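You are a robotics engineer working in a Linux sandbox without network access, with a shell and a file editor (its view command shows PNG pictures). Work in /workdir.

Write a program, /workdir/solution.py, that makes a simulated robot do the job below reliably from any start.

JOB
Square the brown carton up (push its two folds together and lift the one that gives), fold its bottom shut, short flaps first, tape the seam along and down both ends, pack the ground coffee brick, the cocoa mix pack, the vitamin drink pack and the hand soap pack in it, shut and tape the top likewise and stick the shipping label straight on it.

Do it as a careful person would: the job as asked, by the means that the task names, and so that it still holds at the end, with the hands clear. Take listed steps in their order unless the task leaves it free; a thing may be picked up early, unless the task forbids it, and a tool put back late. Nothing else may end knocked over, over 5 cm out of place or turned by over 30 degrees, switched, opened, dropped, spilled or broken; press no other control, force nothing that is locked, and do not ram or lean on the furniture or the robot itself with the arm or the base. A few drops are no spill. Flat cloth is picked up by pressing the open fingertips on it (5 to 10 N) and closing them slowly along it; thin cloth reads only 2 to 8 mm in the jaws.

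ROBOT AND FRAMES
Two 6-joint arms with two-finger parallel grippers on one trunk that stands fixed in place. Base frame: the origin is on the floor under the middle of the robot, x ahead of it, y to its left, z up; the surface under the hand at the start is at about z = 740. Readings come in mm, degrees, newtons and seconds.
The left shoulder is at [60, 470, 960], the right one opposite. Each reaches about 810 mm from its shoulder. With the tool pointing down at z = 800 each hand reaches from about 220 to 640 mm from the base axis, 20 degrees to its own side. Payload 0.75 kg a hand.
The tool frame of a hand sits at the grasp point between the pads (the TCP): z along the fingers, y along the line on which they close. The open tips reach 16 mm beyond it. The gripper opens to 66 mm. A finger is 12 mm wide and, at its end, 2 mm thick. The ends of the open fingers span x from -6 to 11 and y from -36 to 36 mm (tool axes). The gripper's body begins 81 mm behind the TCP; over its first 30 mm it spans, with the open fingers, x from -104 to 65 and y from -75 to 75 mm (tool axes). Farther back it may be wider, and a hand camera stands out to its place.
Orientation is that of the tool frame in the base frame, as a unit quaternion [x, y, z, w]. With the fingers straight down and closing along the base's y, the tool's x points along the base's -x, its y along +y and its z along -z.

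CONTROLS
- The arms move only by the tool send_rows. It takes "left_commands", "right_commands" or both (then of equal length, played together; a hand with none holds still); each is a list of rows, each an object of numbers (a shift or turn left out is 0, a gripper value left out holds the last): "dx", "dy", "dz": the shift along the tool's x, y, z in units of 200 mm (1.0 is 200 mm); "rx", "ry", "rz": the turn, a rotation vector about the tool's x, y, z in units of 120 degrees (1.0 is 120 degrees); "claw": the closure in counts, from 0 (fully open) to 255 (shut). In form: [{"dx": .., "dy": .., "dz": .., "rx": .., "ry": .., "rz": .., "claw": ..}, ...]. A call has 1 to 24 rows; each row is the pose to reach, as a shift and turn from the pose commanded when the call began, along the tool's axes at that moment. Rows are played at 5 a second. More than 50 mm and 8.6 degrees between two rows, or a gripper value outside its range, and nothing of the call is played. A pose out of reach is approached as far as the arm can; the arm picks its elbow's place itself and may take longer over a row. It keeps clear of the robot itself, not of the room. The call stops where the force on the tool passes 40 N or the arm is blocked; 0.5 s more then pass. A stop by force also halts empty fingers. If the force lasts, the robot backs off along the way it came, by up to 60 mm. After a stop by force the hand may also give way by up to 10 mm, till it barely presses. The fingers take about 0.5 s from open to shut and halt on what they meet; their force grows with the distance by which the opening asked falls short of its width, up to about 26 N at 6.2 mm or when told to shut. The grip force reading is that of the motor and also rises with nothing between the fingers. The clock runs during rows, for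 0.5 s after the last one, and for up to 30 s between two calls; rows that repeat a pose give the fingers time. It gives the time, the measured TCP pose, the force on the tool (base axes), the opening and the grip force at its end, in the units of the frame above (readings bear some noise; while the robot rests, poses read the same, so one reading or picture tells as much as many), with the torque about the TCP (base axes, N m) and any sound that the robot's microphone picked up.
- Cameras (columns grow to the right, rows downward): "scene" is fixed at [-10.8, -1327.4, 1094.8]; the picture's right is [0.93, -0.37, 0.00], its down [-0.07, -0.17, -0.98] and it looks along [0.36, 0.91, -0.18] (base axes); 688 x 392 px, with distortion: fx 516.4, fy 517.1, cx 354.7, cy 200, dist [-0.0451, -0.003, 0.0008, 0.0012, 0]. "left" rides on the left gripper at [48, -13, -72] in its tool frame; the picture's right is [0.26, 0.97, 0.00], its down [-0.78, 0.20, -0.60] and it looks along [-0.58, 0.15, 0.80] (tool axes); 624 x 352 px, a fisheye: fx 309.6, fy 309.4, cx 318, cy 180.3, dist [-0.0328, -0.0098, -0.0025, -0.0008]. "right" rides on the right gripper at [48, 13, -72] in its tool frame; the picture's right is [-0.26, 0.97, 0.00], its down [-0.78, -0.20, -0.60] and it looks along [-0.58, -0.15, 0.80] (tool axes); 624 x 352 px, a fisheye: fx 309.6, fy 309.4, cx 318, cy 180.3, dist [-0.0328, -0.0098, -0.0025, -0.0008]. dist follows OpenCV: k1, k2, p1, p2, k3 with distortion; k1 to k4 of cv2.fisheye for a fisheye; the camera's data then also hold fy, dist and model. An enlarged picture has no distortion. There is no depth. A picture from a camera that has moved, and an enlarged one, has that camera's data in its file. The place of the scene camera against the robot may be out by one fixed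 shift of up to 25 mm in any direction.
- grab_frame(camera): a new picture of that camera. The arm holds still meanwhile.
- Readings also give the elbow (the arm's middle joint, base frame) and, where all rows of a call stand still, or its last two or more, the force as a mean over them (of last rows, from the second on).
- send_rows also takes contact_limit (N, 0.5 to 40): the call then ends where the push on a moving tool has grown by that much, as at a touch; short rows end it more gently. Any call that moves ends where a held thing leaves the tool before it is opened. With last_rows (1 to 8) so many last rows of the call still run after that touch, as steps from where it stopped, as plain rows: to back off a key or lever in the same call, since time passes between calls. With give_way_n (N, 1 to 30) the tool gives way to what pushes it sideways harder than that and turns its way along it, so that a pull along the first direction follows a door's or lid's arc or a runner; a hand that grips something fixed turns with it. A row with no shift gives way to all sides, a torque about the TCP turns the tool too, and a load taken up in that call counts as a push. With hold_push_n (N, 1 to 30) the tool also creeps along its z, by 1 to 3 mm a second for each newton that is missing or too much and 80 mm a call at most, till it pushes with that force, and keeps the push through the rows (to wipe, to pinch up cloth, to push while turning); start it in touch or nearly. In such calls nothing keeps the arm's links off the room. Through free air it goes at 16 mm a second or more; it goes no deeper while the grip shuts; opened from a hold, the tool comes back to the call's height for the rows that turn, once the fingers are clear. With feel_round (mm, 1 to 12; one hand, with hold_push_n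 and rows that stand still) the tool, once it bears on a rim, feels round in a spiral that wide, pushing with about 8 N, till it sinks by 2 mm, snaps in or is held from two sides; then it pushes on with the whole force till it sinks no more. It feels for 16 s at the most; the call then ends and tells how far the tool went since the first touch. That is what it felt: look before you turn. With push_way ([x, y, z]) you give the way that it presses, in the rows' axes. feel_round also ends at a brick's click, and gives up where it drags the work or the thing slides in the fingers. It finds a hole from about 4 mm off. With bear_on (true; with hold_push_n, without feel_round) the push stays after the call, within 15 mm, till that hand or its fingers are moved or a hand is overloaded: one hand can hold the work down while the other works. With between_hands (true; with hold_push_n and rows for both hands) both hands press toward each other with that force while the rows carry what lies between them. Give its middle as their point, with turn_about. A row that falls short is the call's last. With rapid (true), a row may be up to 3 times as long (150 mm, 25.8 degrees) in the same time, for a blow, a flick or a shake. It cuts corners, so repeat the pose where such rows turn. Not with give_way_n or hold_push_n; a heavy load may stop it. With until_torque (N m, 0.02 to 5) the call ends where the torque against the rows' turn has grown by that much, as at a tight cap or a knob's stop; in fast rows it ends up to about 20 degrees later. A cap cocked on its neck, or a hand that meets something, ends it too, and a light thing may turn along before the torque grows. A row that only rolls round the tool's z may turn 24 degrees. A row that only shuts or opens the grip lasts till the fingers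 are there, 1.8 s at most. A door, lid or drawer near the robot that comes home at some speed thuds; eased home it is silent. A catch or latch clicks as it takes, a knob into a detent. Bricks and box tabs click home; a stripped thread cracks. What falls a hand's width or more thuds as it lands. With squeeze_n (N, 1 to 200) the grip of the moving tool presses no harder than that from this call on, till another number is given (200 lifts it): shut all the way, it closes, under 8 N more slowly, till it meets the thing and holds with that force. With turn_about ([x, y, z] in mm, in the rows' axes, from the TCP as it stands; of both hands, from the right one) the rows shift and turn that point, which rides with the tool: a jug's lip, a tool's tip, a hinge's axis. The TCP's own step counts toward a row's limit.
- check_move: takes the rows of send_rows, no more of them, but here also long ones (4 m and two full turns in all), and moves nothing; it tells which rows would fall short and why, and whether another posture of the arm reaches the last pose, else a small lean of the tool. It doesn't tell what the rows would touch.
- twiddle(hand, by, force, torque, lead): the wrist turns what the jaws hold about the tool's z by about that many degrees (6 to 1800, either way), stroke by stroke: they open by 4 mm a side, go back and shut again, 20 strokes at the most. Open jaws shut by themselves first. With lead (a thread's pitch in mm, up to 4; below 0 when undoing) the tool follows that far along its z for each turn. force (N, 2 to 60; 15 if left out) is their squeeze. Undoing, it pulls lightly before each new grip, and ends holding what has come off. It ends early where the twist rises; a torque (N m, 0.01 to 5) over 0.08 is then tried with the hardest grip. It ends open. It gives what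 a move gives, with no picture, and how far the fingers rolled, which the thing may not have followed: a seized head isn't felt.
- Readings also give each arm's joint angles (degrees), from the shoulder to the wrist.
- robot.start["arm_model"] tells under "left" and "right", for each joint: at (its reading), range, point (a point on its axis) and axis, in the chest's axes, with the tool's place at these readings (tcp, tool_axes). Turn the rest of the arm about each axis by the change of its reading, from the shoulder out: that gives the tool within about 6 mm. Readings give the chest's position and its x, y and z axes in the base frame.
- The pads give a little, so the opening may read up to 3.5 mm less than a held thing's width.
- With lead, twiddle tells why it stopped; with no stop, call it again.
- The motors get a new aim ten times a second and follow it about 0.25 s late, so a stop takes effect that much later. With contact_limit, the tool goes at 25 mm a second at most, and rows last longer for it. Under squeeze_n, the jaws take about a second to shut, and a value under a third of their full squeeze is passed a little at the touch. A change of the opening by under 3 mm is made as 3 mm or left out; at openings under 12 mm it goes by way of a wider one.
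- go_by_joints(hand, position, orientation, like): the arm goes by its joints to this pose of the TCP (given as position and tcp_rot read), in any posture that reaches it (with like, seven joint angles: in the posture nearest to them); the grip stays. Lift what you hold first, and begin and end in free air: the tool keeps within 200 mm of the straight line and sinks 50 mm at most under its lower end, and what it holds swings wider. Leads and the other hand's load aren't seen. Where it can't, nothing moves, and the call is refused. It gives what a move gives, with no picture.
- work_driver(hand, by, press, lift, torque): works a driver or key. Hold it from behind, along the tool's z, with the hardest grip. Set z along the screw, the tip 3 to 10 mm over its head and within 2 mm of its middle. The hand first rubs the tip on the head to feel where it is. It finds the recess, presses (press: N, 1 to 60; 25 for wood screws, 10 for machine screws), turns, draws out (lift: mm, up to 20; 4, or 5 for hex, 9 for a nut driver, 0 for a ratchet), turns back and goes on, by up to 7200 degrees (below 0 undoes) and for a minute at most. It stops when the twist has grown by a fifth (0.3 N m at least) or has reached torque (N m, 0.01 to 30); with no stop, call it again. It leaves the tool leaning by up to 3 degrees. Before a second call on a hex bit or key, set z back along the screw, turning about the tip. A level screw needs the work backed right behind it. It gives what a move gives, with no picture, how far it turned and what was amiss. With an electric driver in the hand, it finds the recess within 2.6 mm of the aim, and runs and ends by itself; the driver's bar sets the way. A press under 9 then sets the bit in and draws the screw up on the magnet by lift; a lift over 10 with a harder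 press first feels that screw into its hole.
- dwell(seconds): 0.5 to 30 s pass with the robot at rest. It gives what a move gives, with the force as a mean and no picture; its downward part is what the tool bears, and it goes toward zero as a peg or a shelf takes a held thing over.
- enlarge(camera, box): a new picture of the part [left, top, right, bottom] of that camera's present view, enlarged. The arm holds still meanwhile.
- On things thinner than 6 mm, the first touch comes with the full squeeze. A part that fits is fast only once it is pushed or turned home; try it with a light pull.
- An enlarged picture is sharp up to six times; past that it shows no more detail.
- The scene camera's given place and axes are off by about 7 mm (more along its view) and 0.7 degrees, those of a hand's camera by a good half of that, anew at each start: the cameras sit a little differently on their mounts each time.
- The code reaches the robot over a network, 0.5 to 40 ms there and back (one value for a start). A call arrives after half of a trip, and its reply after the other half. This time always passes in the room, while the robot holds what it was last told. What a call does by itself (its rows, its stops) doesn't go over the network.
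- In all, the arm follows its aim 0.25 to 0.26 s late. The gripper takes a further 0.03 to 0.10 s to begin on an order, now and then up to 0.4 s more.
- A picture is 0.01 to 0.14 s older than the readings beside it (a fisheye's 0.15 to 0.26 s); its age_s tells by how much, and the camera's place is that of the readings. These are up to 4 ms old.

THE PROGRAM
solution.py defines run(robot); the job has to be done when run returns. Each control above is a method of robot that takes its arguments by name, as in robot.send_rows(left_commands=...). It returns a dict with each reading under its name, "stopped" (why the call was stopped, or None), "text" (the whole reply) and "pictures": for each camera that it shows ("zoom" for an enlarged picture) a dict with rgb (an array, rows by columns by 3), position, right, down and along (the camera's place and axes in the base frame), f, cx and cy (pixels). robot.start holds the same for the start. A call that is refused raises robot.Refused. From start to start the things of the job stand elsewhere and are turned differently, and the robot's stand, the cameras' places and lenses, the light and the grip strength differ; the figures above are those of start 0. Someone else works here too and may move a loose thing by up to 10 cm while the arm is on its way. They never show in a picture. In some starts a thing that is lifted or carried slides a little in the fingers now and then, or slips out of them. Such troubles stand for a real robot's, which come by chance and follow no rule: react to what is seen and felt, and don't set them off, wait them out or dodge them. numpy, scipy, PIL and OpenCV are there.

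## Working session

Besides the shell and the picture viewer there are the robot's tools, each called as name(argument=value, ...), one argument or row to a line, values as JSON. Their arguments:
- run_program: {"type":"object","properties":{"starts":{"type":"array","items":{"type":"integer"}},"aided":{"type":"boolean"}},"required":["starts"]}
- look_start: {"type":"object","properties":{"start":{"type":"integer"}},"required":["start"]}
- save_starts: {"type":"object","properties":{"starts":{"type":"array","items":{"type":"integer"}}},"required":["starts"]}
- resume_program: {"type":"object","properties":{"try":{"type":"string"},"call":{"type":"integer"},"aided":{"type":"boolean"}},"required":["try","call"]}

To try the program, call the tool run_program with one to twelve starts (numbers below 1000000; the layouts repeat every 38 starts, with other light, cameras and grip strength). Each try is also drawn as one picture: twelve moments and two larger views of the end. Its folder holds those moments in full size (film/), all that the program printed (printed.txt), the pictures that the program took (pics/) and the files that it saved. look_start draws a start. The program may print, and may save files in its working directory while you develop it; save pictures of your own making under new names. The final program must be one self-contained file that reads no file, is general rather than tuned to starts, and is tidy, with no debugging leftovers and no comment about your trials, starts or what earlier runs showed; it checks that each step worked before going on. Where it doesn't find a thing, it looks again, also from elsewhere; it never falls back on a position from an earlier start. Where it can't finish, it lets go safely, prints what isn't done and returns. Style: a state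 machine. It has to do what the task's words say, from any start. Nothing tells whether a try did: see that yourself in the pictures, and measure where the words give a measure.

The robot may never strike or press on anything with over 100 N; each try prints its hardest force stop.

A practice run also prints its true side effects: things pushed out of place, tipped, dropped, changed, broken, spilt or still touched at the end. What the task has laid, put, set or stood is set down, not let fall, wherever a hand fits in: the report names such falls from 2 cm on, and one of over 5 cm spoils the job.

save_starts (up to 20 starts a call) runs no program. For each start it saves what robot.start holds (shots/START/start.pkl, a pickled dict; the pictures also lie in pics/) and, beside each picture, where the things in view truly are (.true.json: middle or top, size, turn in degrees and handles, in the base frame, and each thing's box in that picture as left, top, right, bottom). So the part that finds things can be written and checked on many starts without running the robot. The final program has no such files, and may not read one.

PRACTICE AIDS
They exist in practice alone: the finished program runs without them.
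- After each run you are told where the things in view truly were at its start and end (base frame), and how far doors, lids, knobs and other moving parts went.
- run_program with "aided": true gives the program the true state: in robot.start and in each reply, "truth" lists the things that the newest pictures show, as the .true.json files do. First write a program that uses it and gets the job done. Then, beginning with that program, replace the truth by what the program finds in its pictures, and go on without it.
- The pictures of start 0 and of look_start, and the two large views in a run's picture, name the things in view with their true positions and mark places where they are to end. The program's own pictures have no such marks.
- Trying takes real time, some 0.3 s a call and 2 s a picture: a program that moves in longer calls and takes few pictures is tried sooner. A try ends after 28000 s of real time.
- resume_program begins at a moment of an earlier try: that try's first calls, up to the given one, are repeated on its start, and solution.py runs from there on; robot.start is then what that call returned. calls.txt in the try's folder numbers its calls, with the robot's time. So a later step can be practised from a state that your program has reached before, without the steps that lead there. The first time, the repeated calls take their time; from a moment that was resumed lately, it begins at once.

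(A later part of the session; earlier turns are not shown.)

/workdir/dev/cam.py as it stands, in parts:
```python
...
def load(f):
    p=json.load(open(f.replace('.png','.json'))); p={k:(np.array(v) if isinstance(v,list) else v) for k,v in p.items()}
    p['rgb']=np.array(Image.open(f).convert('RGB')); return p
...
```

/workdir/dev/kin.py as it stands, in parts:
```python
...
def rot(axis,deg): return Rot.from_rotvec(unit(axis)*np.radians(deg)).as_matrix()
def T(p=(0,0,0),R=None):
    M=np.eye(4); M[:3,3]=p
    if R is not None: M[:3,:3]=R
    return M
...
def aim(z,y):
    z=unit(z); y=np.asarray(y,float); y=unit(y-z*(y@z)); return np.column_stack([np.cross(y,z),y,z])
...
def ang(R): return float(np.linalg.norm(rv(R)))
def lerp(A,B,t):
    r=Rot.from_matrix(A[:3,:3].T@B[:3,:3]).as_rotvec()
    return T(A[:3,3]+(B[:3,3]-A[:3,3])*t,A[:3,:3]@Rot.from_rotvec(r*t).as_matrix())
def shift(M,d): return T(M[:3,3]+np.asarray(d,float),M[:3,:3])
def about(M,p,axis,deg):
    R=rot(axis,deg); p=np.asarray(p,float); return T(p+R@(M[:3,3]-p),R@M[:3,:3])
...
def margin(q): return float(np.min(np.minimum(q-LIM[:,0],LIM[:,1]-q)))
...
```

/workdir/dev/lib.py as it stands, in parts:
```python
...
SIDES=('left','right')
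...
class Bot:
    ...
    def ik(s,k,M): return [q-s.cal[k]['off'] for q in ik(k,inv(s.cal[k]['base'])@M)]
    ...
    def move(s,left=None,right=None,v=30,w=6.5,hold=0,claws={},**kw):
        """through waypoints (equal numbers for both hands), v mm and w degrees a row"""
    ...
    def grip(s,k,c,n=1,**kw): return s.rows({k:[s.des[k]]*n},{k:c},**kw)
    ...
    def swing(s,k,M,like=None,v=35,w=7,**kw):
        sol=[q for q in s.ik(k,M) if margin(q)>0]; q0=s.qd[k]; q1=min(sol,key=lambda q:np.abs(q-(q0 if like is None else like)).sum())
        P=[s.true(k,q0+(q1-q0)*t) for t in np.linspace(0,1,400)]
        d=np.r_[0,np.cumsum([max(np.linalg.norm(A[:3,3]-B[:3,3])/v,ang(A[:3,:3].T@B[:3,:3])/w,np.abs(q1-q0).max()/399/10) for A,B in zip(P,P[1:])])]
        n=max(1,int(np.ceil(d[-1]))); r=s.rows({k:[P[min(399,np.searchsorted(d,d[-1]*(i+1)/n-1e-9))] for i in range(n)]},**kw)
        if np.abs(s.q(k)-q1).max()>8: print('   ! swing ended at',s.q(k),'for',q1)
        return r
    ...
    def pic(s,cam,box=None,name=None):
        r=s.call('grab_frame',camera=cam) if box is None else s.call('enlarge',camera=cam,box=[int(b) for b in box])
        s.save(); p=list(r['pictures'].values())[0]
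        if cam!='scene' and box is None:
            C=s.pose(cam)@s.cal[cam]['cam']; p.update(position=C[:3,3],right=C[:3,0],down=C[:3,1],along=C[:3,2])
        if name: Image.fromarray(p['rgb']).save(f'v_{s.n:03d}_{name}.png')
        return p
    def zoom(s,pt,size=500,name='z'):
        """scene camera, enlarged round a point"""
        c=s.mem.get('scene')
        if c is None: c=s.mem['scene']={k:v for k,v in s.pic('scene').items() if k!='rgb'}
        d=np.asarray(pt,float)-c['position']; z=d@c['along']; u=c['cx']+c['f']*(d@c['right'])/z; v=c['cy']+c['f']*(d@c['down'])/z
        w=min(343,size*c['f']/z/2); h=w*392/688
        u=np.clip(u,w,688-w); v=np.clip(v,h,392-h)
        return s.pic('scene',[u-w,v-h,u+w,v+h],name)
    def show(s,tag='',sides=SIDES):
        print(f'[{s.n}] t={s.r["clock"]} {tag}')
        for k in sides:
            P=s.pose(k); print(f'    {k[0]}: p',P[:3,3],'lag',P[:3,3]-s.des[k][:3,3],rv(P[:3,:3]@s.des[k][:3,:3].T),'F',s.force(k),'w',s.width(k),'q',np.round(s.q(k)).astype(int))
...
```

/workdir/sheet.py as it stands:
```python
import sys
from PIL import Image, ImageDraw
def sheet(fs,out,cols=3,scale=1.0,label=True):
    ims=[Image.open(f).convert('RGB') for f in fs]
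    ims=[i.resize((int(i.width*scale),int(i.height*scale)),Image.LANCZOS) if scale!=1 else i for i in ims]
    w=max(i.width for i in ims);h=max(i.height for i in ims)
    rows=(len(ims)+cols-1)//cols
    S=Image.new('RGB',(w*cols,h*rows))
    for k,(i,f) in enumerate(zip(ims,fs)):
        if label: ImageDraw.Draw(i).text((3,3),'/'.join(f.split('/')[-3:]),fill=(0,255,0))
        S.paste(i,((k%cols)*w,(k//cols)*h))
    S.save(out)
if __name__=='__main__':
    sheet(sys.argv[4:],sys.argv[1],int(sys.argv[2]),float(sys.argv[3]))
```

```bash
cd /workdir; cat dev/kin.py dev/cam.py dev/lib.py
```

```text
import numpy as np
from scipy.spatial.transform import Rotation as Rot
X,Y,Z=np.eye(3)
def unit(v):
    v=np.asarray(v,float); return v/np.linalg.norm(v)
def rot(axis,deg): return Rot.from_rotvec(unit(axis)*np.radians(deg)).as_matrix()
def T(p=(0,0,0),R=None):
    M=np.eye(4); M[:3,3]=p
    if R is not None: M[:3,:3]=R
    return M
def inv(M):
    return T(-M[:3,:3].T@M[:3,3],M[:3,:3].T)
def ap(M,p): return np.asarray(p,float)@M[:3,:3].T+M[:3,3]
def aim(z,y):
    z=unit(z); y=np.asarray(y,float); y=unit(y-z*(y@z)); return np.column_stack([np.cross(y,z),y,z])
def aimx(z,x):
    z=unit(z); x=np.asarray(x,float); x=unit(x-z*(x@z)); return np.column_stack([x,np.cross(z,x),z])
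DOWN=aim(-Z,Y)
def rv(R): return np.degrees(Rot.from_matrix(R).as_rotvec())
def ang(R): return float(np.linalg.norm(rv(R)))
def lerp(A,B,t):
    r=Rot.from_matrix(A[:3,:3].T@B[:3,:3]).as_rotvec()
    return T(A[:3,3]+(B[:3,3]-A[:3,3])*t,A[:3,:3]@Rot.from_rotvec(r*t).as_matrix())
def shift(M,d): return T(M[:3,3]+np.asarray(d,float),M[:3,:3])
def about(M,p,axis,deg):
    R=rot(axis,deg); p=np.asarray(p,float); return T(p+R@(M[:3,3]-p),R@M[:3,:3])
SH={'left':np.array([60,470,960.]),'right':np.array([60,-470,960.])}
SG={'left':-1,'right':1}
LIM=np.array([[-175,175],[-104,70],[2,178],[-175,175],[-105,126],[-175,175]],float)
F0=np.array([[0,0,1],[0,1,0],[-1,0,0.]])   # tool axes in the wrist frame (x forward)
def fk(side,q,all=False):
    s=SG[side]
    R0=rot(Z,s*q[0]); R1=R0@rot(Y,q[1]); e=SH[side]+R1@[60,0,300.]
    R2=R1@rot(Y,q[2]-90); w=e+R2@[300.,0,0]
    R=R2@rot(X,s*q[3])@rot(Y,q[4])@rot(X,s*q[5])
    M=T(w+R@[200.,0,0],R@F0)
    return (M,e,w) if all else M
def ik(side,M):
    """both wrist solutions; None if out of reach"""
    s=SG[side]; w=M[:3,3]-200*M[:3,2]-SH[side]
    q0=np.degrees(np.arctan2(w[1],w[0])); r=np.hypot(w[0],w[1]); d=np.hypot(r,w[2])
    L1=np.hypot(60,300);L2=300
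    if d>L1+L2-0.01 or d<30: return []
    a=np.degrees(np.arccos((L1**2+d*d-L2**2)/(2*L1*d))); b=np.degrees(np.arccos((L1**2+L2**2-d*d)/(2*L1*L2)))
    off=np.degrees(np.arctan2(60,300))
    q1=90-np.degrees(np.arctan2(w[2],r))-a-off; q2=180-b+off
    Rw=(rot(Z,q0)@rot(Y,q1+q2-90)).T@M[:3,:3]@F0.T
    q4=np.degrees(np.arccos(np.clip(Rw[0,0],-1,1)))
    q3=np.degrees(np.arctan2(Rw[1,0],-Rw[2,0])); q5=np.degrees(np.arctan2(Rw[0,1],Rw[0,2]))
    wr=lambda a:(a+180)%360-180
    return [np.array([s*q0,q1,q2,s*q3,q4,s*q5]),np.array([s*q0,q1,q2,s*wr(q3+180),-q4,s*wr(q5+180)])]
def margin(q): return float(np.min(np.minimum(q-LIM[:,0],LIM[:,1]-q)))
def jac(side,q):
    """6x6: tool velocity (mm, rad) per rad of each joint"""
    s=SG[side]; R0=rot(Z,s*q[0]); R1=R0@rot(Y,q[1]); e=SH[side]+R1@[60,0,300.]
    R2=R1@rot(Y,q[2]-90); w=e+R2@[300.,0,0]; R3=R2@rot(X,s*q[3]); R4=R3@rot(Y,q[4]); p=w+R4@[200.,0,0]
    A=[s*Z,R0@Y,R0@Y,s*R2@X,R3@Y,s*R4@X]; P=[SH[side],SH[side],e,w,w,w]
    return np.array([np.r_[np.cross(a,p-o),a] for a,o in zip(A,P)]).T
def _cam(s):
    R=np.array([[.26*s,.97,0],[-.78,.2*s,-.6],[-.58,.15*s,.8]]).T; u,_,v=np.linalg.svd(R); return T([48,-13*s,-72],u@v)
CAM={'left':_cam(1),'right':_cam(-1)}
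def look(side,target,along,roll,dist):
    """tool pose whose camera looks at target along a direction; roll: azimuth of tool x"""
    a=unit(along); x=rot(Z,roll)@X; C=CAM[side][:3,:3]
    A=aimx(a,x); B=aimx(C[:,2],X); R=A@B.T
    return T(np.asarray(target,float)-a*dist-R@CAM[side][:3,3],R)
import numpy as np, cv2, json
from PIL import Image
def load(f):
    p=json.load(open(f.replace('.png','.json'))); p={k:(np.array(v) if isinstance(v,list) else v) for k,v in p.items()}
    p['rgb']=np.array(Image.open(f).convert('RGB')); return p
def camR(p):
    R=np.column_stack([p['right'],p['down'],p['along']]); u,_,v=np.linalg.svd(R); return u@v
def project(p,P):
    c=(np.asarray(P,float)-p['position'])@camR(p); x,y,z=c[...,0],c[...,1],c[...,2]
    m=p.get('model'); d=p.get('dist')
    if m=='fisheye':
        r=np.hypot(x,y)+1e-9; t=np.arctan2(r,z); t2=t*t
        s=t*(1+t2*(d[0]+t2*(d[1]+t2*(d[2]+t2*d[3]))))/r; s=np.where(t>1.45,1e3,s); a,b=x*s,y*s
    else:
        z=np.maximum(z,1e-3); a,b=x/z,y/z
        if m=='radial':
            r2=np.minimum(a*a+b*b,1.5); k=1+r2*(d[0]+r2*(d[1]+r2*d[4]))
            a,b=a*k+2*d[2]*a*b+d[3]*(r2+2*a*a),b*k+d[2]*(r2+2*b*b)+2*d[3]*a*b
    return np.stack([p['cx']+p['f']*a,p['cy']+p.get('fy',p['f'])*b],-1)
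def ray(p,uv):
    uv=np.asarray(uv,float); a=(uv[...,0]-p['cx'])/p['f']; b=(uv[...,1]-p['cy'])/p.get('fy',p['f']); m=p.get('model'); d=p.get('dist')
    if m=='fisheye':
        r=np.hypot(a,b)+1e-9; t=r.copy()
        for i in range(12):
            t2=t*t; t=r/(1+t2*(d[0]+t2*(d[1]+t2*(d[2]+t2*d[3]))))
        v=np.stack([a/r*np.sin(t),b/r*np.sin(t),np.cos(t)],-1)
    else:
        if m=='radial':
            a0,b0=a,b
            for i in range(8):
                r2=a*a+b*b; k=1+r2*(d[0]+r2*(d[1]+r2*d[4]))
                a,b=(a0-2*d[2]*a*b-d[3]*(r2+2*a*a))/k,(b0-d[2]*(r2+2*b*b)-2*d[3]*a*b)/k
        v=np.stack([a,b,np.ones_like(a)],-1); v=v/np.linalg.norm(v,axis=-1,keepdims=True)
    return v@camR(p).T
def hit(p,uv,z):
    r=ray(p,uv); return p['position']+r*((z-p['position'][2])/r[...,2])[...,None]
def ortho(p,o,u,v,w,h,res=1.0,grid=0):
    """picture of the plane through o; u to the right, v down; w,h in mm, centred"""
    a=(np.arange(int(w/res))*res-w/2); b=(np.arange(int(h/res))*res-h/2)
    P=np.asarray(o,float)+a[None,:,None]*np.asarray(u,float)+b[:,None,None]*np.asarray(v,float)
    m=project(p,P).astype(np.float32); im=cv2.remap(p['rgb'],m[...,0],m[...,1],cv2.INTER_CUBIC)
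    if grid:
        for g in np.arange(-1000,1000,grid):
            x=int((g+w/2)/res); y=int((g+h/2)/res); c=(0,255,255) if g==0 else (0,160,0)
            if 0<=x<im.shape[1]: im[::3,x]=c; cv2.putText(im,str(g),(x+1,10),0,0.35,(255,255,255))
            if 0<=y<im.shape[0]: im[y,::3]=c; cv2.putText(im,str(g),(1,y-1),0,0.35,(255,255,255))
    return im
import sys,os,pickle,time,json
from kin import *
from PIL import Image
np.set_printoptions(precision=1,suppress=True,linewidth=160)
SIDES=('left','right')
def pose_of(r,s): return T(r[s+'_position'],Rot.from_quat(r[s+'_tcp_rot']).as_matrix())
BAND=np.array([.2,.88,.62,.33,.35,.25]); BIAS=np.array([0,-.2,0,0,0,0])
KJ=np.array([2.8,4.5,4.3,0.9,1.45,0.25])
class Bot:
    verb=110
    def __init__(s,robot,resume=None,cal=None):
        s.cal=pickle.load(open(f'/workdir/dev/cal{cal}.pkl','rb')) if cal is not None else {k:dict(off=np.zeros(6),base=np.eye(4),cam=CAM[k]) for k in SIDES}
        s.push={k:[] for k in SIDES}; s.robot=robot; s.r=robot.start; s.n=0; s.mem={}; s.hist={}; s.truth={}
        if resume:
            h=pickle.load(open(f'/workdir/runs/{resume[0]}/hist.pkl','rb'))
            s.hist={k:v for k,v in h.items() if k<=resume[1]}
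            st=pickle.loads(pickle.dumps(h[resume[1]])); s.cmd=st['cmd']; s.des=st['des']; s.qd=st['qd']; s.sg=st['sg']; s.claw=st['claw']; s.mem=st['mem']; s.n=resume[1]; s.r=st['r']; s.truth=st['truth']
        else:
            s.cmd={k:pose_of(s.r,k) for k in SIDES}; s.claw={k:0 for k in SIDES}
            for t in s.r.get('truth',[]): s.truth[t['name']]=t
            s.des=dict(s.cmd); s.qd={k:s.q(k) for k in SIDES}; s.sg={k:np.zeros(6) for k in SIDES}
            s.mem['scene']={k:v for k,v in s.r['pictures']['scene'].items() if k!='rgb'}
            for k in SIDES: s.joints(k,shift(s.pose(k),[0,0,10]))
        s.fresh=set(s.truth)
    def call(s,name,**kw):
        r=getattr(s.robot,name)(**kw); s.n+=1
        if 'clock' in r: s.r={k:v for k,v in r.items() if k not in('pictures','truth')}
        for t in r.get('truth',[]): s.truth[t['name']]=t
        s.fresh=set(t['name'] for t in r.get('truth',[]))
        return r
    def save(s):
        s.hist[s.n]=pickle.loads(pickle.dumps(dict(cmd=s.cmd,des=s.des,qd=s.qd,sg=s.sg,claw=s.claw,mem=s.mem,r=s.r,truth=s.truth)))
        pickle.dump(s.hist,open('hist.pkl','wb'))
    def read(s,k): return pose_of(s.r,k)
    def pose(s,k): return s.cal[k]['base']@fk(k,s.q(k)+s.cal[k]['off'])
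    def ik(s,k,M): return [q-s.cal[k]['off'] for q in ik(k,inv(s.cal[k]['base'])@M)]
    def force(s,k): return np.array(s.r.get(k+'_mean force',s.r[k+'_wrist_force']))
    def q(s,k): return np.delete(np.array(s.r[k+'_joint angles']),2)
    def width(s,k): return s.r[k+'_grip_width']
    def comp(s,k,M):
        sol=s.ik(k,M)
        if not sol: s.bad=s.__dict__.get('bad',0)+1; s.bad%10==1 and print('   ! unreachable',k,M[:3,3]); return M
        q=min(sol,key=lambda q:np.abs(q-s.qd[k]).sum())
        if margin(q)<0: print('   ! limit',k,q)
        s.sg[k]=np.clip(s.sg[k]+(q-s.qd[k])/0.12,-1,1); s.qd[k]=q
        W=np.zeros(6)
        for F,p in s.push[k]: W+=np.r_[F,np.cross(M[:3,:3]@np.asarray(p,float),F)]
        return fk(k,q+s.sg[k]*BAND+BIAS+jac(k,q).T@W/1000/KJ)
    def rows(s,paths,claws={},**kw):
        """paths: side -> list of poses, one a row"""
        n=max(len(p) for p in paths.values())
        for i in range(0,n,24):
            a={}; C={}
            for k,P in paths.items():
                I=inv(s.cmd[k]); rows=[]; C[k]=[s.cmd[k]]
                for j in range(i,min(n,i+24)):
                    M=s.comp(k,P[min(j,len(P)-1)]); last=C[k][-1]
                    f=max(np.linalg.norm(M[:3,3]-last[:3,3])/(145 if kw.get('rapid') else 49),ang(last[:3,:3].T@M[:3,:3])/(25 if kw.get('rapid') else 8.5))
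                    if f>1: M=lerp(last,M,1/f)
                    C[k].append(M)
                    D=I@M; d=D[:3,3]/200; r=rv(D[:3,:3])/120
                    row=dict(dx=d[0],dy=d[1],dz=d[2],rx=r[0],ry=r[1],rz=r[2])
                    if k in claws:
                        c=claws[k]; c=c[min(j,len(c)-1)] if hasattr(c,'__len__') else c
                        row['claw']=s.claw[k]=c
                    rows.append({a:float(b) for a,b in row.items()})
                a[k+'_commands']=rows
            r=s.call('send_rows',**a,**kw)
            for k,P in paths.items():
                s.cmd[k]=C[k][-1]; s.des[k]=P[min(min(n,i+24)-1,len(P)-1)].copy()
                if r['stopped']:
                    m=s.read(k); s.des[k]=s.pose(k); s.qd[k]=s.q(k); s.cmd[k]=m
                    if "row's line" in r['stopped']:
                        c=[lerp(A,B,t) for A,B in zip(C[k],C[k][1:]) for t in np.linspace(0,1,11)]
                        s.cmd[k]=min(c,key=lambda A:np.linalg.norm(A[:3,3]-m[:3,3])+ang(A[:3,:3].T@m[:3,:3]))
            s.save()
            extra=[l for l in r['text'].split('\n') if not l.startswith(('left_','right_','chest','clock')) and 'joints allow' not in l]
            if extra: print('   !',s.n,[e[:s.verb] for e in extra if not e.startswith('stops so far')])
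            if r['stopped']: break
        return r
    def move(s,left=None,right=None,v=30,w=6.5,hold=0,claws={},**kw):
        """through waypoints (equal numbers for both hands), v mm and w degrees a row"""
        W={k:(p if isinstance(p,list) else [p]) for k,p in (('left',left),('right',right)) if p is not None}
        m=max(len(p) for p in W.values()); paths={k:[] for k in W}; cur={k:s.des[k] for k in W}
        for i in range(m):
            nx={k:W[k][min(i,len(W[k])-1)] for k in W}
            n=max(1,*[int(np.ceil(max(np.linalg.norm(nx[k][:3,3]-cur[k][:3,3])/v,ang(cur[k][:3,:3].T@nx[k][:3,:3])/w)-1e-6)) for k in W])
            for k in W: paths[k]+=[lerp(cur[k],nx[k],(j+1)/n) for j in range(n)]
            cur=nx
        for k in W: paths[k]+=[cur[k]]*hold
        return s.rows(paths,claws,**kw)
    def grip(s,k,c,n=1,**kw): return s.rows({k:[s.des[k]]*n},{k:c},**kw)
    def joints(s,k,M,like=None):
        sol=[q for q in s.ik(k,M) if margin(q)>0]; like=min(sol,key=lambda q:np.abs(q-(s.q(k) if like is None else like)).sum()); M=fk(k,like)
        kw=dict(like=[float(x) for x in np.insert(like,2,0)])
        r=s.call('go_by_joints',hand=k,position=M[:3,3].tolist(),orientation=Rot.from_matrix(M[:3,:3]).as_quat().tolist(),**kw)
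        s.cmd[k]=s.read(k); s.des[k]=s.pose(k); s.qd[k]=s.q(k); s.save()
        if r['stopped']: print('  ! joints',r['stopped'])
        return r
    def true(s,k,q): return s.cal[k]['base']@fk(k,q+s.cal[k]['off'])
    def swing(s,k,M,like=None,v=35,w=7,**kw):
        sol=[q for q in s.ik(k,M) if margin(q)>0]; q0=s.qd[k]; q1=min(sol,key=lambda q:np.abs(q-(q0 if like is None else like)).sum())
        P=[s.true(k,q0+(q1-q0)*t) for t in np.linspace(0,1,400)]
        d=np.r_[0,np.cumsum([max(np.linalg.norm(A[:3,3]-B[:3,3])/v,ang(A[:3,:3].T@B[:3,:3])/w,np.abs(q1-q0).max()/399/10) for A,B in zip(P,P[1:])])]
        n=max(1,int(np.ceil(d[-1]))); r=s.rows({k:[P[min(399,np.searchsorted(d,d[-1]*(i+1)/n-1e-9))] for i in range(n)]},**kw)
        if np.abs(s.q(k)-q1).max()>8: print('   ! swing ended at',s.q(k),'for',q1)
        return r
    def settle(s,k,M,n=2,tol=1.5):
        for i in range(n):
            P=s.pose(k); d=M[:3,3]-P[:3,3]; dR=M[:3,:3]@P[:3,:3].T
            if np.linalg.norm(d)<tol and ang(dR)<0.7: break
            s.move(**{k:T(s.des[k][:3,3]+d,dR@s.des[k][:3,:3])})
    def dwell(s,t=0.5):
        r=s.call('dwell',seconds=t); s.save(); return r
    def pic(s,cam,box=None,name=None):
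        r=s.call('grab_frame',camera=cam) if box is None else s.call('enlarge',camera=cam,box=[int(b) for b in box])
        s.save(); p=list(r['pictures'].values())[0]
        if cam!='scene' and box is None:
            C=s.pose(cam)@s.cal[cam]['cam']; p.update(position=C[:3,3],right=C[:3,0],down=C[:3,1],along=C[:3,2])
        if name: Image.fromarray(p['rgb']).save(f'v_{s.n:03d}_{name}.png')
        return p
    def zoom(s,pt,size=500,name='z'):
        """scene camera, enlarged round a point"""
        c=s.mem.get('scene')
        if c is None: c=s.mem['scene']={k:v for k,v in s.pic('scene').items() if k!='rgb'}
        d=np.asarray(pt,float)-c['position']; z=d@c['along']; u=c['cx']+c['f']*(d@c['right'])/z; v=c['cy']+c['f']*(d@c['down'])/z
        w=min(343,size*c['f']/z/2); h=w*392/688
        u=np.clip(u,w,688-w); v=np.clip(v,h,392-h)
        return s.pic('scene',[u-w,v-h,u+w,v+h],name)
    def show(s,tag='',sides=SIDES):
        print(f'[{s.n}] t={s.r["clock"]} {tag}')
        for k in sides:
            P=s.pose(k); print(f'    {k[0]}: p',P[:3,3],'lag',P[:3,3]-s.des[k][:3,3],rv(P[:3,:3]@s.des[k][:3,:3].T),'F',s.force(k),'w',s.width(k),'q',np.round(s.q(k)).astype(int))
    def brief(s,tag=''):
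        t=s.truth; c=t.get('brown carton',{})
        print(f'[{s.n}] {tag}',' '.join(f"{k[0]}{s.pose(k)[:3,3]} F{np.round(s.force(k)).astype(int)}" for k in SIDES),'| c',c.get('centre'),c.get('yaw'),c.get('tilt'),'W',t['brown carton left wall']['now'],t.get('brown carton right wall',{}).get('now'))
    def carton(s):
        t=s.truth; c=t.get('brown carton',{}); 
        print('    carton',c.get('centre'),'yaw',c.get('yaw'),'tilt',c.get('tilt'),' '.join(f"{n[13:].replace(' bottom flap','B').replace(' top flap','T').replace(' wall','W')}={v['now']:.0f}{'' if n in s.fresh else '?'}" for n,v in sorted(t.items()) if 'now' in v))
    def thing(s,n):
        t=s.truth.get(n,{}); print('   ',n,'' if n in s.fresh else '(old)',{k:v for k,v in t.items() if k not in('name','box')})

    def lag(s,k): return s.pose(k)[:3,3]-s.des[k][:3,3]
    def touch(s,k,d,dist,step=3,f=5,lag=3.5):
        """step along d till the arm stops following and the force has risen"""
        d=unit(d); s.move(**{k:shift(s.des[k],d*step)}); l0=s.lag(k)@d; f0=s.force(k)@d
        for i in range(int(dist/step)):
            s.move(**{k:shift(s.des[k],d*step)})
            l=s.lag(k)@d; F=s.force(k)@d
            if s.verb>200: print('     touch',s.pose(k)[:3,3],round(l,1),round(F,1))
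            if l0-l>lag and f0-F>f: return True
            l0=max(l0,l); f0=max(f0,F)
        return False
def lean(deg,d):
    d=unit(d); return aimx(np.sin(np.radians(deg))*d-np.cos(np.radians(deg))*Z,d)
def sc(a): return np.sin(np.radians(a)),np.cos(np.radians(a))

def gunframe(t):
    """truth -> frame at the roller's middle (x=u, y=w, z=n); gun lying on its side"""
    R=rot(Z,t['yaw']); return T(np.array(t['centre'])+R@[142,-51,0],R)
def gunat(p,d,alpha,up=Z):
    d=unit(d); s,c=sc(alpha); u=-(c*d+s*up); w=-(s*d-c*up)
    return T(p,np.column_stack([u,w,np.cross(u,w)]))
def refit_gun(b,k='right'):
    """practice only: correct the in-hand pose from the truth of centre and handle"""
    t=b.truth['red tape gun']; G=b.pose(k)@inv(b.mem['H']); c=ap(G,[-142,51,0]); h=ap(G,[-235,34,0])
    a=unit(c-h); e=unit(np.array(t['centre'])-t['handles'][0]); R=Rot.from_rotvec(np.cross(a,e)).as_matrix()
    m=(c+h)/2; mt=(np.array(t['centre'])+t['handles'][0])/2
    b.mem['H']=inv(T(mt-R@m,R)@G)@b.pose(k)
def gun(b,k='right'):
    t=b.truth['red tape gun']; G=b.pose(k)@inv(b.mem['H']); c=ap(G,[-142,51,0]); h=ap(G,[-235,34,0])
    print(f'[{b.n}] roller',G[:3,3],'des',(b.des[k]@inv(b.mem['H']))[:3,3],'F',b.force(k),'w',b.width(k),'gun err c',t['centre']-c,'h',t['handles'][0]-h,'' if 'red tape gun' in b.fresh else 'old')
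def zoomhand(b,k,pt,px=100,name='h'):
    from cam import project
    C=b.pose(k)@b.cal[k]['cam']; p=dict(position=C[:3,3],right=C[:3,0],down=C[:3,1],along=C[:3,2],f=309.6,cx=318,cy=180.3,model='fisheye',dist=[-0.0328,-0.0098,-0.0025,-0.0008])
    u,v=project(p,pt); u=np.clip(u,px,624-px); v=np.clip(v,px,352-px); return b.pic(k,[u-px,v-px,u+px,v+px],name)
TIP=np.array([6,0,16.]); END=np.array([0,0,16.])
def tip(p,R,t=TIP): return T(np.asarray(p,float)-R@t,R)
def st(b,tag,cam='scene'):
    b.pic(cam); print(b.n,tag,*[f"{k[0]} tip {ap(b.pose(k),END)} F {b.force(k)}" for k in SIDES]); b.carton()
def clamp(c,e,r,half,p=35):
    s,k=sc(p); e=unit(e); r=unit(r); return tip(np.asarray(c,float)+e*half,aimx(-(k*e+s*r),-r),np.array([-6,0,16.]))
```

```bash
cd /workdir; cat dev/exp.py; cat solution.py; cat sh.sh; ls runs; ls shots/18 shots/18/pics; cat shots/18/pics/000_scene.true.json
```

```text
from lib import *
def run(robot):
    b=Bot(robot,cal=18,resume=('023_start18',47)); b.verb=160
    c=np.array([422,-243,819.]); e=rot(Z,2)@Y
    def both(c,e,phi,half): r=rot(e,phi)@Z; return dict(left=clamp(c,e,r,half),right=clamp(c,-e,r,half))
    def seq(L): return {k:[d[k] for d in L] for k in SIDES}
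    b.move(left=shift(b.des['left'],[0,80,40]),right=shift(b.des['right'],[0,-50,30]))
    P=both(c,e,-60,140); print(b.ik('left',P['left']),b.ik('right',P['right']))
    for k in SIDES: b.swing(k,shift(P[k],[0,0,60]),claws={k:50})
    b.move(**P); b.move(**both(c,e,-60,116),v=8); st(b,'near'); b.zoom(c,700)
    b.push=dict(left=[(-6*e,END)],right=[(6*e,END)])
    b.move(**both(c,e,-60,113),hold=1); st(b,'clamp')
    c2=np.array([400,-170,900.])
    b.move(**seq([both(c+[0,0,15],e,-60,113),both(c2,Y,-60,113)]),v=15); st(b,'lifted')
    b.move(**seq([both(c2,Y,a,113) for a in range(-55,31,5)])); st(b,'turned'); b.zoom(c2,700)
    c2[2]=866; b.move(**both(c2,Y,30,113),v=6); st(b,'down')
    b.push=dict(left=[],right=[]); b.move(**both(c2,Y,30,140),v=6); st(b,'free'); b.zoom(c2,700)
    print({k:v for k,v in b.truth.items() if k in b.fresh and 'carton' in k})
import sys
sys.path.insert(0,'/workdir/dev')
def run(robot):
    import exp, contextlib
    with open('out.txt','w') as f, contextlib.redirect_stdout(f):
        exp.run(robot)
#!/bin/bash
# usage: sh.sh [cols] [scale] : newest run's prints + sheet of its v_ pictures
d=$(ls -d /workdir/runs/* | sort | tail -1); echo $d; cat $d/out.txt $d/printed.txt | cut -c1-260
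python3 -c "from PIL import Image; Image.new('RGB',(28,28)).save('/workdir/pics/s.png')"
ls $d/v_*.png >/dev/null 2>&1 && python3 /workdir/sheet.py /workdir/pics/s.png ${1:-3} ${2:-0.8} $d/v_*.png
002_start0
003_start0
004_start18
005_start18
006_start18
007_start18
007_start5
008_start18
009_start19
010_start19
011_start19
012_start19
013_start18
014_start18
015_start18
016_start18
017_start18
018_start18
019_start18
020_start18
021_start18
022_start18
023_start18
024_start18
shots/18:
pics
start.pkl

shots/18/pics:
000_left.json
000_left.png
000_left.true.json
000_right.json
000_right.png
000_right.true.json
000_scene.json
000_scene.png
000_scene.true.json
{"time_s": 0.0, "things": [{"name": "brown carton", "centre": [420.0, -135.0, 742.0], "size": [220.0, 101.0, 4.0], "yaw": -90.0, "tilt": 0, "foot_top_z": [740.0, 743.0]}, {"name": "ground coffee brick", "centre": [335.0, 60.0, 760.0], "size": [100.0, 52.0, 40.0], "yaw": 0.0, "tilt": 0, "foot_top_z": [740.0, 780.0], "box": [240, 193, 294, 226]}, {"name": "brown carton inside", "top": [375.0, -135.0, 818.0], "size": [208.0, 138.0], "yaw": -90.0}, {"name": "cocoa mix pack", "centre": [321.0, 220.0, 758.0], "size": [95.0, 52.0, 36.0], "yaw": 137.0, "tilt": 0, "foot_top_z": [740.0, 776.0], "box": [231, 170, 280, 197]}, {"name": "vitamin drink pack", "centre": [428.0, 107.0, 755.0], "size": [85.0, 45.0, 30.0], "yaw": -84.0, "tilt": 0, "foot_top_z": [740.0, 770.0], "box": [294, 185, 326, 214]}, {"name": "hand soap pack", "centre": [451.0, 198.0, 755.0], "size": [70.0, 45.0, 30.0], "yaw": 174.0, "tilt": 0, "foot_top_z": [740.0, 770.0], "box": [297, 173, 330, 192]}, {"name": "shipping label", "centre": [545.0, 100.0, 815.0], "size": [76.0, 114.0, 0.0], "yaw": -90.0, "tilt": 0, "foot_top_z": [814.0, 816.0], "box": [334, 161, 396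, 177]}, {"name": "brown carton front bottom flap", "centre": [331.0, -135.0, 742.0], "handles": [[301.0, -99.0, 742.0]], "moves": "turns", "axis": [0.0, 1.0, 0.0], "pivot": [369.0, -135.0, 742.0], "now": 0.0, "shut_open": [90.0, 0.0], "box": [248, 238, 297, 304]}, {"name": "brown carton left bottom flap", "centre": [335.0, -100.0, 748.0], "handles": [[305.0, -124.0, 749.0]], "moves": "turns", "axis": [0.0, -1.0, 0.03], "pivot": [373.0, -100.0, 748.0], "now": 0.0, "shut_open": [90.0, 0.0], "box": [250, 232, 302, 274]}, {"name": "label feeder", "centre": [571.0, 100.0, 777.0], "size": [120.0, 118.0, 75.0], "yaw": -90.0, "tilt": 0, "foot_top_z": [740.0, 815.0], "box": [344, 158, 411, 213]}, {"name": "brown carton left wall", "centre": [420.0, -100.0, 748.0], "moves": "turns", "axis": [-1.0, 0.0, 0.0], "pivot": [420.0, -175.0, 749.0], "now": 2.0, "shut_open": [90.0, 0.0], "box": [292, 227, 360, 268]}, {"name": "brown carton back bottom flap", "centre": [331.0, -285.0, 751.0], "handles": [[302.0, -320.0, 751.0]], "moves": "turns", "axis": [0.0, -1.0, 0.0], "pivot": [369.0, -285.0, 751.0], "now": 0.0, "shut_open": [90.0, 0.0], "box": [252, 269, 324, 367]}, {"name": "brown carton back wall", "centre": [420.0, -285.0, 751.0], "moves": "turns", "axis": [-1.0, 0.0, 0.0], "pivot": [420.0, -395.0, 749.0], "now": 178.0, "shut_open": [90.0, 0.0], "box": [299, 261, 406, 359]}, {"name": "brown carton right bottom flap", "centre": [335.0, -320.0, 744.0], "handles": [[305.0, -296.0, 744.0]], "moves": "turns", "axis": [0.0, 1.0, -0.03], "pivot": [373.0, -320.0, 744.0], "now": -0.0, "shut_open": [90.0, 0.0], "box": [265, 358, 326, 370]}, {"name": "brown carton left top flap", "centre": [505.0, -100.0, 748.0], "handles": [[535.0, -100.0, 748.0]], "moves": "turns", "axis": [0.0, 1.0, -0.03],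 "pivot": [467.0, -100.0, 748.0], "now": 0.0, "shut_open": [90.0, 0.0], "box": [341, 223, 403, 262]}, {"name": "brown carton front top flap", "centre": [509.0, -135.0, 742.0], "handles": [[539.0, -135.0, 742.0]], "moves": "turns", "axis": [0.0, -1.0, 0.0], "pivot": [471.0, -135.0, 742.0], "now": 0.0, "shut_open": [90.0, 0.0]}]}
```

View /workdir/start0/pics/000_scene.png

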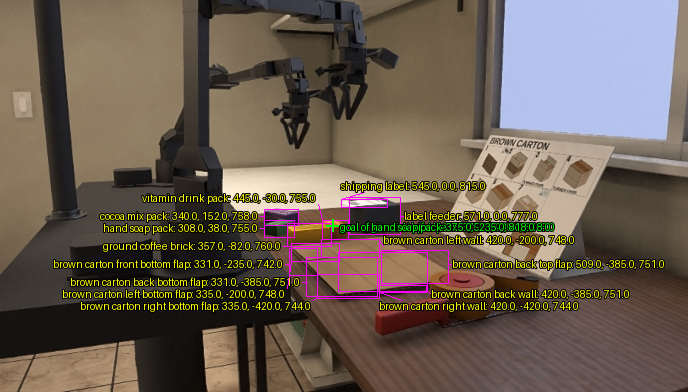

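```bash
cd /workdir; ls runs/023_start18 runs/023_start18/film; cat runs/023_start18/calls.txt | head -60; cat showtrue.py; python3 - <<'E'
import pickle
s=pickle.load(open('shots/18/start.pkl','rb'))
print(s.keys()); print(s['text'][:3000])
E
```

```text
runs/023_start18:
calls.txt
film
film.png
hist.pkl
out.txt
pics
printed.txt
solution.py
v_044_z.png
v_048_z.png

runs/023_start18/film:
00_21s.png
01_21s.png
02_27s.png
03_29s.png
04_35s.png
05_35s.png
06_38s.png
07_39s.png
08_41s.png
09_42s.png
10_48s.png
11_48s.png
1 1.2 s go_by_joints
2 1.9 s go_by_joints
3 5.5 s send_rows
4 8.9 s send_rows
5 10.5 s send_rows
6 10.5 s enlarge
7 12.1 s send_rows
8 12.1 s grab_frame
9 13.1 s send_rows
10 13.1 s grab_frame
11 14.1 s send_rows
12 14.1 s grab_frame
13 15.3 s send_rows
14 15.3 s grab_frame
15 16.6 s send_rows
16 16.7 s grab_frame
17 18.2 s send_rows
18 18.2 s grab_frame
19 18.3 s enlarge
20 20.7 s send_rows
21 20.7 s grab_frame
22 22.6 s send_rows
23 24.2 s send_rows
24 25.5 s send_rows
25 26.9 s send_rows
26 27.0 s grab_frame
27 28.7 s send_rows
28 28.8 s grab_frame
29 31.5 s send_rows
30 33.0 s send_rows
31 33.7 s send_rows
32 34.7 s send_rows
33 34.7 s grab_frame
34 36.3 s send_rows
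35 36.3 s grab_frame
36 37.8 s send_rows
37 37.9 s grab_frame
38 39.4 s send_rows
39 39.4 s grab_frame
40 40.8 s send_rows
41 40.8 s grab_frame
42 42.0 s send_rows
43 42.0 s grab_frame
44 42.1 s enlarge
45 46.2 s send_rows
46 47.6 s send_rows
47 47.6 s grab_frame
48 47.6 s enlarge
import json,sys
d=json.load(open(sys.argv[1]))
for k,v in d.items():
    if k!='things': print(k,v)
for t in d['things']:
    t=dict(t); t.pop('box',None); print(json.dumps(t).replace('"',''))
dict_keys(['stopped', 'text', 'clock', 'left_position', 'left_tcp_rot', 'left_wrist_force', 'left_ft_torque', 'left_grip_width', 'left_grip_force', 'left_joint angles', 'left_elbow', 'right_position', 'right_tcp_rot', 'right_wrist_force', 'right_ft_torque', 'right_grip_width', 'right_grip_force', 'right_joint angles', 'right_elbow', 'chest position', 'chest axes', 'pictures', 'arm_model'])
clock: 0.0
left_position: [427.2, 235.4, 986.2]
left_tcp_rot: [0.0, 1.0, 0.003, -0.005]
left_wrist_force: [0.5, -0.6, 0.0]
left_ft_torque: [0.03, 0.01, 0.01]
left_grip_width: 65.9
left_grip_force: 0.0
left_joint angles: [32.6, 16.4, 0.0, 82.2, 0.0, 82.2, 32.5]
left_elbow: [178.9, 394.1, 1230.9]
right_position: [373.9, -186.7, 1023.0]
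right_tcp_rot: [-0.001, 1.0, -0.004, -0.005]
right_wrist_force: [-0.1, -0.4, -0.3]
right_ft_torque: [0.0, 0.02, -0.01]
right_grip_width: 65.9
right_grip_force: 0.1
right_joint angles: [42.0, 13.1, 0.0, 80.0, 0.1, 87.7, 41.9]
right_elbow: [154.0, -385.9, 1239.0]
chest position: [-0.2, -0.1, 959.9]
chest axes: [[1.0, 0.0004, 0.0], [-0.0004, 1.0, 0.0], [0.0, 0.0, 1.0]]
```

```bash
cd /workdir; ls pics | head -80; ls runs/002_start0 runs/003_start0 runs/004_start18; cat runs/002_start0/solution.py | head -40
```

```text
s.png
sheet_a.png
sheet_b.png
runs/002_start0:
calls.txt
film
film.png
pics
printed.txt
solution.py

runs/003_start0:
calls.txt
film
film.png
pics
printed.txt
solution.py

runs/004_start18:
calls.txt
film
film.png
hist.pkl
pics
printed.txt
solution.py
v_004_gun.png
v_005_gunz.png
v_007_gun.png
v_008_gunz.png
v_010_gun.png
v_011_gunz.png
v_013_gun.png
v_014_gunz.png
v_016_gun.png
v_017_gunz.png
def run(robot):
    robot.enlarge(camera='scene', box=[430,125,630,290])
    robot.enlarge(camera='scene', box=[470,135,590,215])
    robot.enlarge(camera='scene', box=[440,180,570,280])
    robot.enlarge(camera='scene', box=[360,250,560,350])
    robot.enlarge(camera='scene', box=[280,220,460,310])
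    robot.enlarge(camera='scene', box=[320,185,420,245])
    robot.enlarge(camera='right', box=[50,50,220,210])
    robot.enlarge(camera='right', box=[230,190,500,350])
    r=robot.enlarge(camera='left', box=[160,130,300,260])
    print(r['text'])
    print({k:v for k,v in r['pictures']['zoom'].items() if k!='rgb'}, r['pictures']['zoom']['rgb'].shape)
```

```bash
cd /workdir; ls runs/002_start0/pics runs/003_start0/pics; python3 sheet.py pics/s.png 2 1.0 runs/002_start0/pics/00[1-4]*.png
```

```text
runs/002_start0/pics:
000_left.json
000_left.png
000_right.json
000_right.png
000_scene.json
000_scene.png
001_zoom.json
001_zoom.png
002_zoom.json
002_zoom.png
003_zoom.json
003_zoom.png
004_zoom.json
004_zoom.png
005_zoom.json
005_zoom.png
006_zoom.json
006_zoom.png
007_zoom.json
007_zoom.png
008_zoom.json
008_zoom.png
009_zoom.json
009_zoom.png

runs/003_start0/pics:
000_left.json
000_left.png
000_right.json
000_right.png
000_scene.json
000_scene.png
006_right.json
006_right.png
```

View /workdir/pics/s.png

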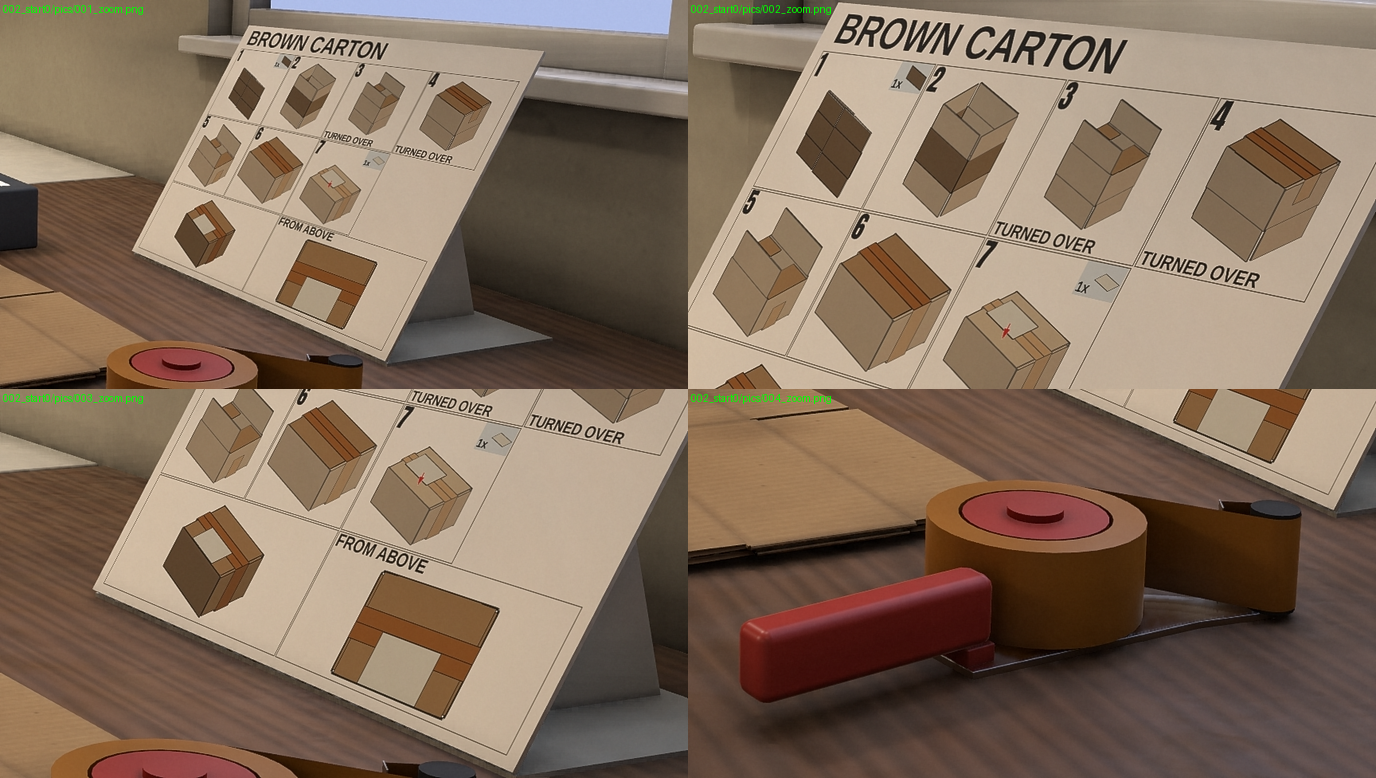

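```bash
cd /workdir; cat >> dev/lib.py <<'E'
def dense(W,v=20,w=4):
    P=[W[0]]
    for A,B in zip(W,W[1:]):
        n=max(1,int(np.ceil(max(np.linalg.norm(A[:3,3]-B[:3,3])/v,ang(A[:3,:3].T@B[:3,:3])/w))))
        P+=[lerp(A,B,(j+1)/n) for j in range(n)]
    return P
def branches(k,W,ikf=ik):
    """for each wrist branch at the first pose: (least margin, biggest step, q first, q last)"""
    P=dense(W); S=[ikf(k,M) for M in P]
    if any(not s for s in S): return [(-99,0,None,None)]
    out=[]
    for q in S[0]:
        q0=q; m=margin(q); st=0
        for s in S[1:]:
            c=[q+(x-q+180)%360-180 for x in s]; n=min(c,key=lambda x:np.abs(x-q).sum())
            st=max(st,np.abs(n-q).max()); q=n; m=min(m,margin(q))
        out.append((round(m),round(st),np.round(q0).astype(int),np.round(q).astype(int)))
    return sorted(out,key=lambda o:-o[0])
E
cat > an/turn1.py <<'E'
import sys; sys.path.insert(0,'/workdir/dev')
from lib import *
# carton frame: x length, y width (front->back), z bottom->top ; lying: z=+X, y=+Z
def lying(x,y): return T([x,y,815],np.column_stack([np.cross(Z,X),Z,X]))
def standing(x,y,back,up=-1,h=127): 
    z=up*Z; return T([x,y,740+h],np.column_stack([np.cross(back,z),back,z]))
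for k in SIDES:
  for psi in (-60,-45,-30,0,30,45,60):
    for flip in (1,-1):
      for bk in (Y,-Y):
        C0=lying(422,-200); C1=standing(400,-150,bk)
        H=T([0,73,-107],aim(rot(Y,psi)@Z,flip*Y))
        Cm=standing(400,-150,bk,h=170)
        W=[C0@H@T([0,0,-50]),C0@H,shift(C0,[0,0,60])@H,Cm@H,C1@H,shift(C1,[0,0,50])@H]
        r=branches(k,W)[0]
        if r[0]>5: print(k,psi,flip,bk,r,'toolx',W[1][:3,0],'z',W[1][:3,2])
E
python3 an/turn1.py
```

```text
left -60 1 [0. 1. 0.] (13, 6, array([  74,   50,   87, -161,   49,   77]), array([ 73,  52,  33, -58,  78,  77])) toolx [0.9 0.5 0. ] z [ 0.5 -0.9  0. ]
left -60 -1 [0. 1. 0.] (13, 6, array([  74,   50,   87, -161,   49, -103]), array([  73,   52,   33,  -58,   78, -103])) toolx [-0.9 -0.5  0. ] z [ 0.5 -0.9  0. ]
right -45 -1 [0. 1. 0.] (14, 7, array([ 80,  47,  93, -62, 112,  56]), array([  63,   17,   85,  -45,   63, -101])) toolx [-0.7 -0.7  0. ] z [ 0.7 -0.7  0. ]
right -30 1 [-0. -1. -0.] (8, 4, array([  84,   41,  108,  -69,  102, -119]), array([  29,   31,   57,   16,  118, -146])) toolx [0.5 0.9 0. ] z [ 0.9 -0.5  0. ]
right -30 -1 [0. 1. 0.] (24, 8, array([ 84,  41, 108, -69, 102,  61]), array([  59,   21,   74,  -27,   71, -116])) toolx [-0.5 -0.9  0. ] z [ 0.9 -0.5  0. ]
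right -30 -1 [-0. -1. -0.] (8, 4, array([ 84,  41, 108, -69, 102,  61]), array([ 29,  31,  57,  16, 118,  34])) toolx [-0.5 -0.9  0. ] z [ 0.9 -0.5  0. ]
right 0 1 [-0. -1. -0.] (31, 4, array([  89,   32,  136,  -91,   90, -101]), array([  36,   12,   81,    0,   87, -144])) toolx [0. 1. 0.] z [1. 0. 0.]
right 0 -1 [0. 1. 0.] (25, 14, array([ 89,  32, 136, -91,  90,  79]), array([  49,   36,   43,    0,  101, -131])) toolx [ 0. -1.  0.] z [1. 0. 0.]
right 0 -1 [-0. -1. -0.] (36, 4, array([ 89,  32, 136, -91,  90,  79]), array([36, 12, 81,  0, 87, 36])) toolx [ 0. -1.  0.] z [1. 0. 0.]
right 30 1 [-0. -1. -0.] (19, 6, array([  75,   32,  159, -134,   98,  -82]), array([  46,   -2,  104,  -25,   58, -125])) toolx [-0.5  0.9  0. ] z [0.9 0.5 0. ]
right 30 -1 [-0. -1. -0.] (19, 6, array([  75,   32,  159, -134,   98,   98]), array([ 46,  -2, 104, -25,  58,  55])) toolx [ 0.5 -0.9  0. ] z [0.9 0.5 0. ]
```

```bash
cd /workdir; cat >> dev/lib.py <<'E'
def lying(x,y,yaw=0): R=rot(Z,yaw); return T([x,y,815],R@np.column_stack([np.cross(Z,X),Z,X]))
def standing(x,y,back,up=-1,h=127): 
    z=up*Z; return T([x,y,740+h],np.column_stack([np.cross(back,z),back,z]))
def plan(b,k,W):
    r=branches(k,W,lambda k,M:b.ik(k,M))[0]; print('   plan',k,r); return r[2]
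def parts(b,*keys):
    for n,t in sorted(b.truth.items()):
        if n in b.fresh and any(k in n for k in keys): print('   ',n[6:],{k:v for k,v in t.items() if k not in('name','box','moves','shut_open','foot_top_z')})
E
cat > dev/exp.py <<'E'
from lib import *
def run(robot):
    b=Bot(robot,cal=18,resume=('023_start18',47)); b.verb=160; k='right'
    b.show(); print(b.truth['brown carton back bottom flap'])
    b.move(left=shift(b.des['left'],[0,120,100]),right=shift(b.des['right'],[0,-30,80]))
    C0=lying(422,-246,2); C1=standing(400,-150,-Y,h=129); Cm=standing(400,-150,-Y,h=175)
    H=T([0,73,-105],aim(Z,-Y)); Hp=about(H,[0,73,-105],X,20)
    if (C0@Hp)[2,2]>0: Hp=about(H,[0,73,-105],X,-20)
    W=[C0@Hp@T([0,0,-55]),C0@Hp,shift(C0,[0,0,70])@Hp,Cm@H,C1@H]
    q=plan(b,k,W); b.swing(k,shift(W[0],[0,0,50]),like=q,claws={k:0}); b.move(right=W[:2],v=15); st(b,'at'); b.zoom(C0[:3,3],700); b.pic(k,name='h')
    b.grip(k,255); b.show('grip',[k])
    b.move(right=W[2],v=15); st(b,'lifted'); b.zoom(C0[:3,3]+[0,0,70],700)
    b.move(right=W[3],v=15,w=5); st(b,'turned'); b.zoom(Cm[:3,3],700); parts(b,'carton')
    b.move(right=W[4],v=6); st(b,'down'); b.zoom(C1[:3,3],700); b.show('down',[k])
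    b.grip(k,100); b.move(right=shift(W[4],[0,0,80])); st(b,'free'); b.zoom(C1[:3,3],700); parts(b,'carton')
E
```

```text
(no output)
```

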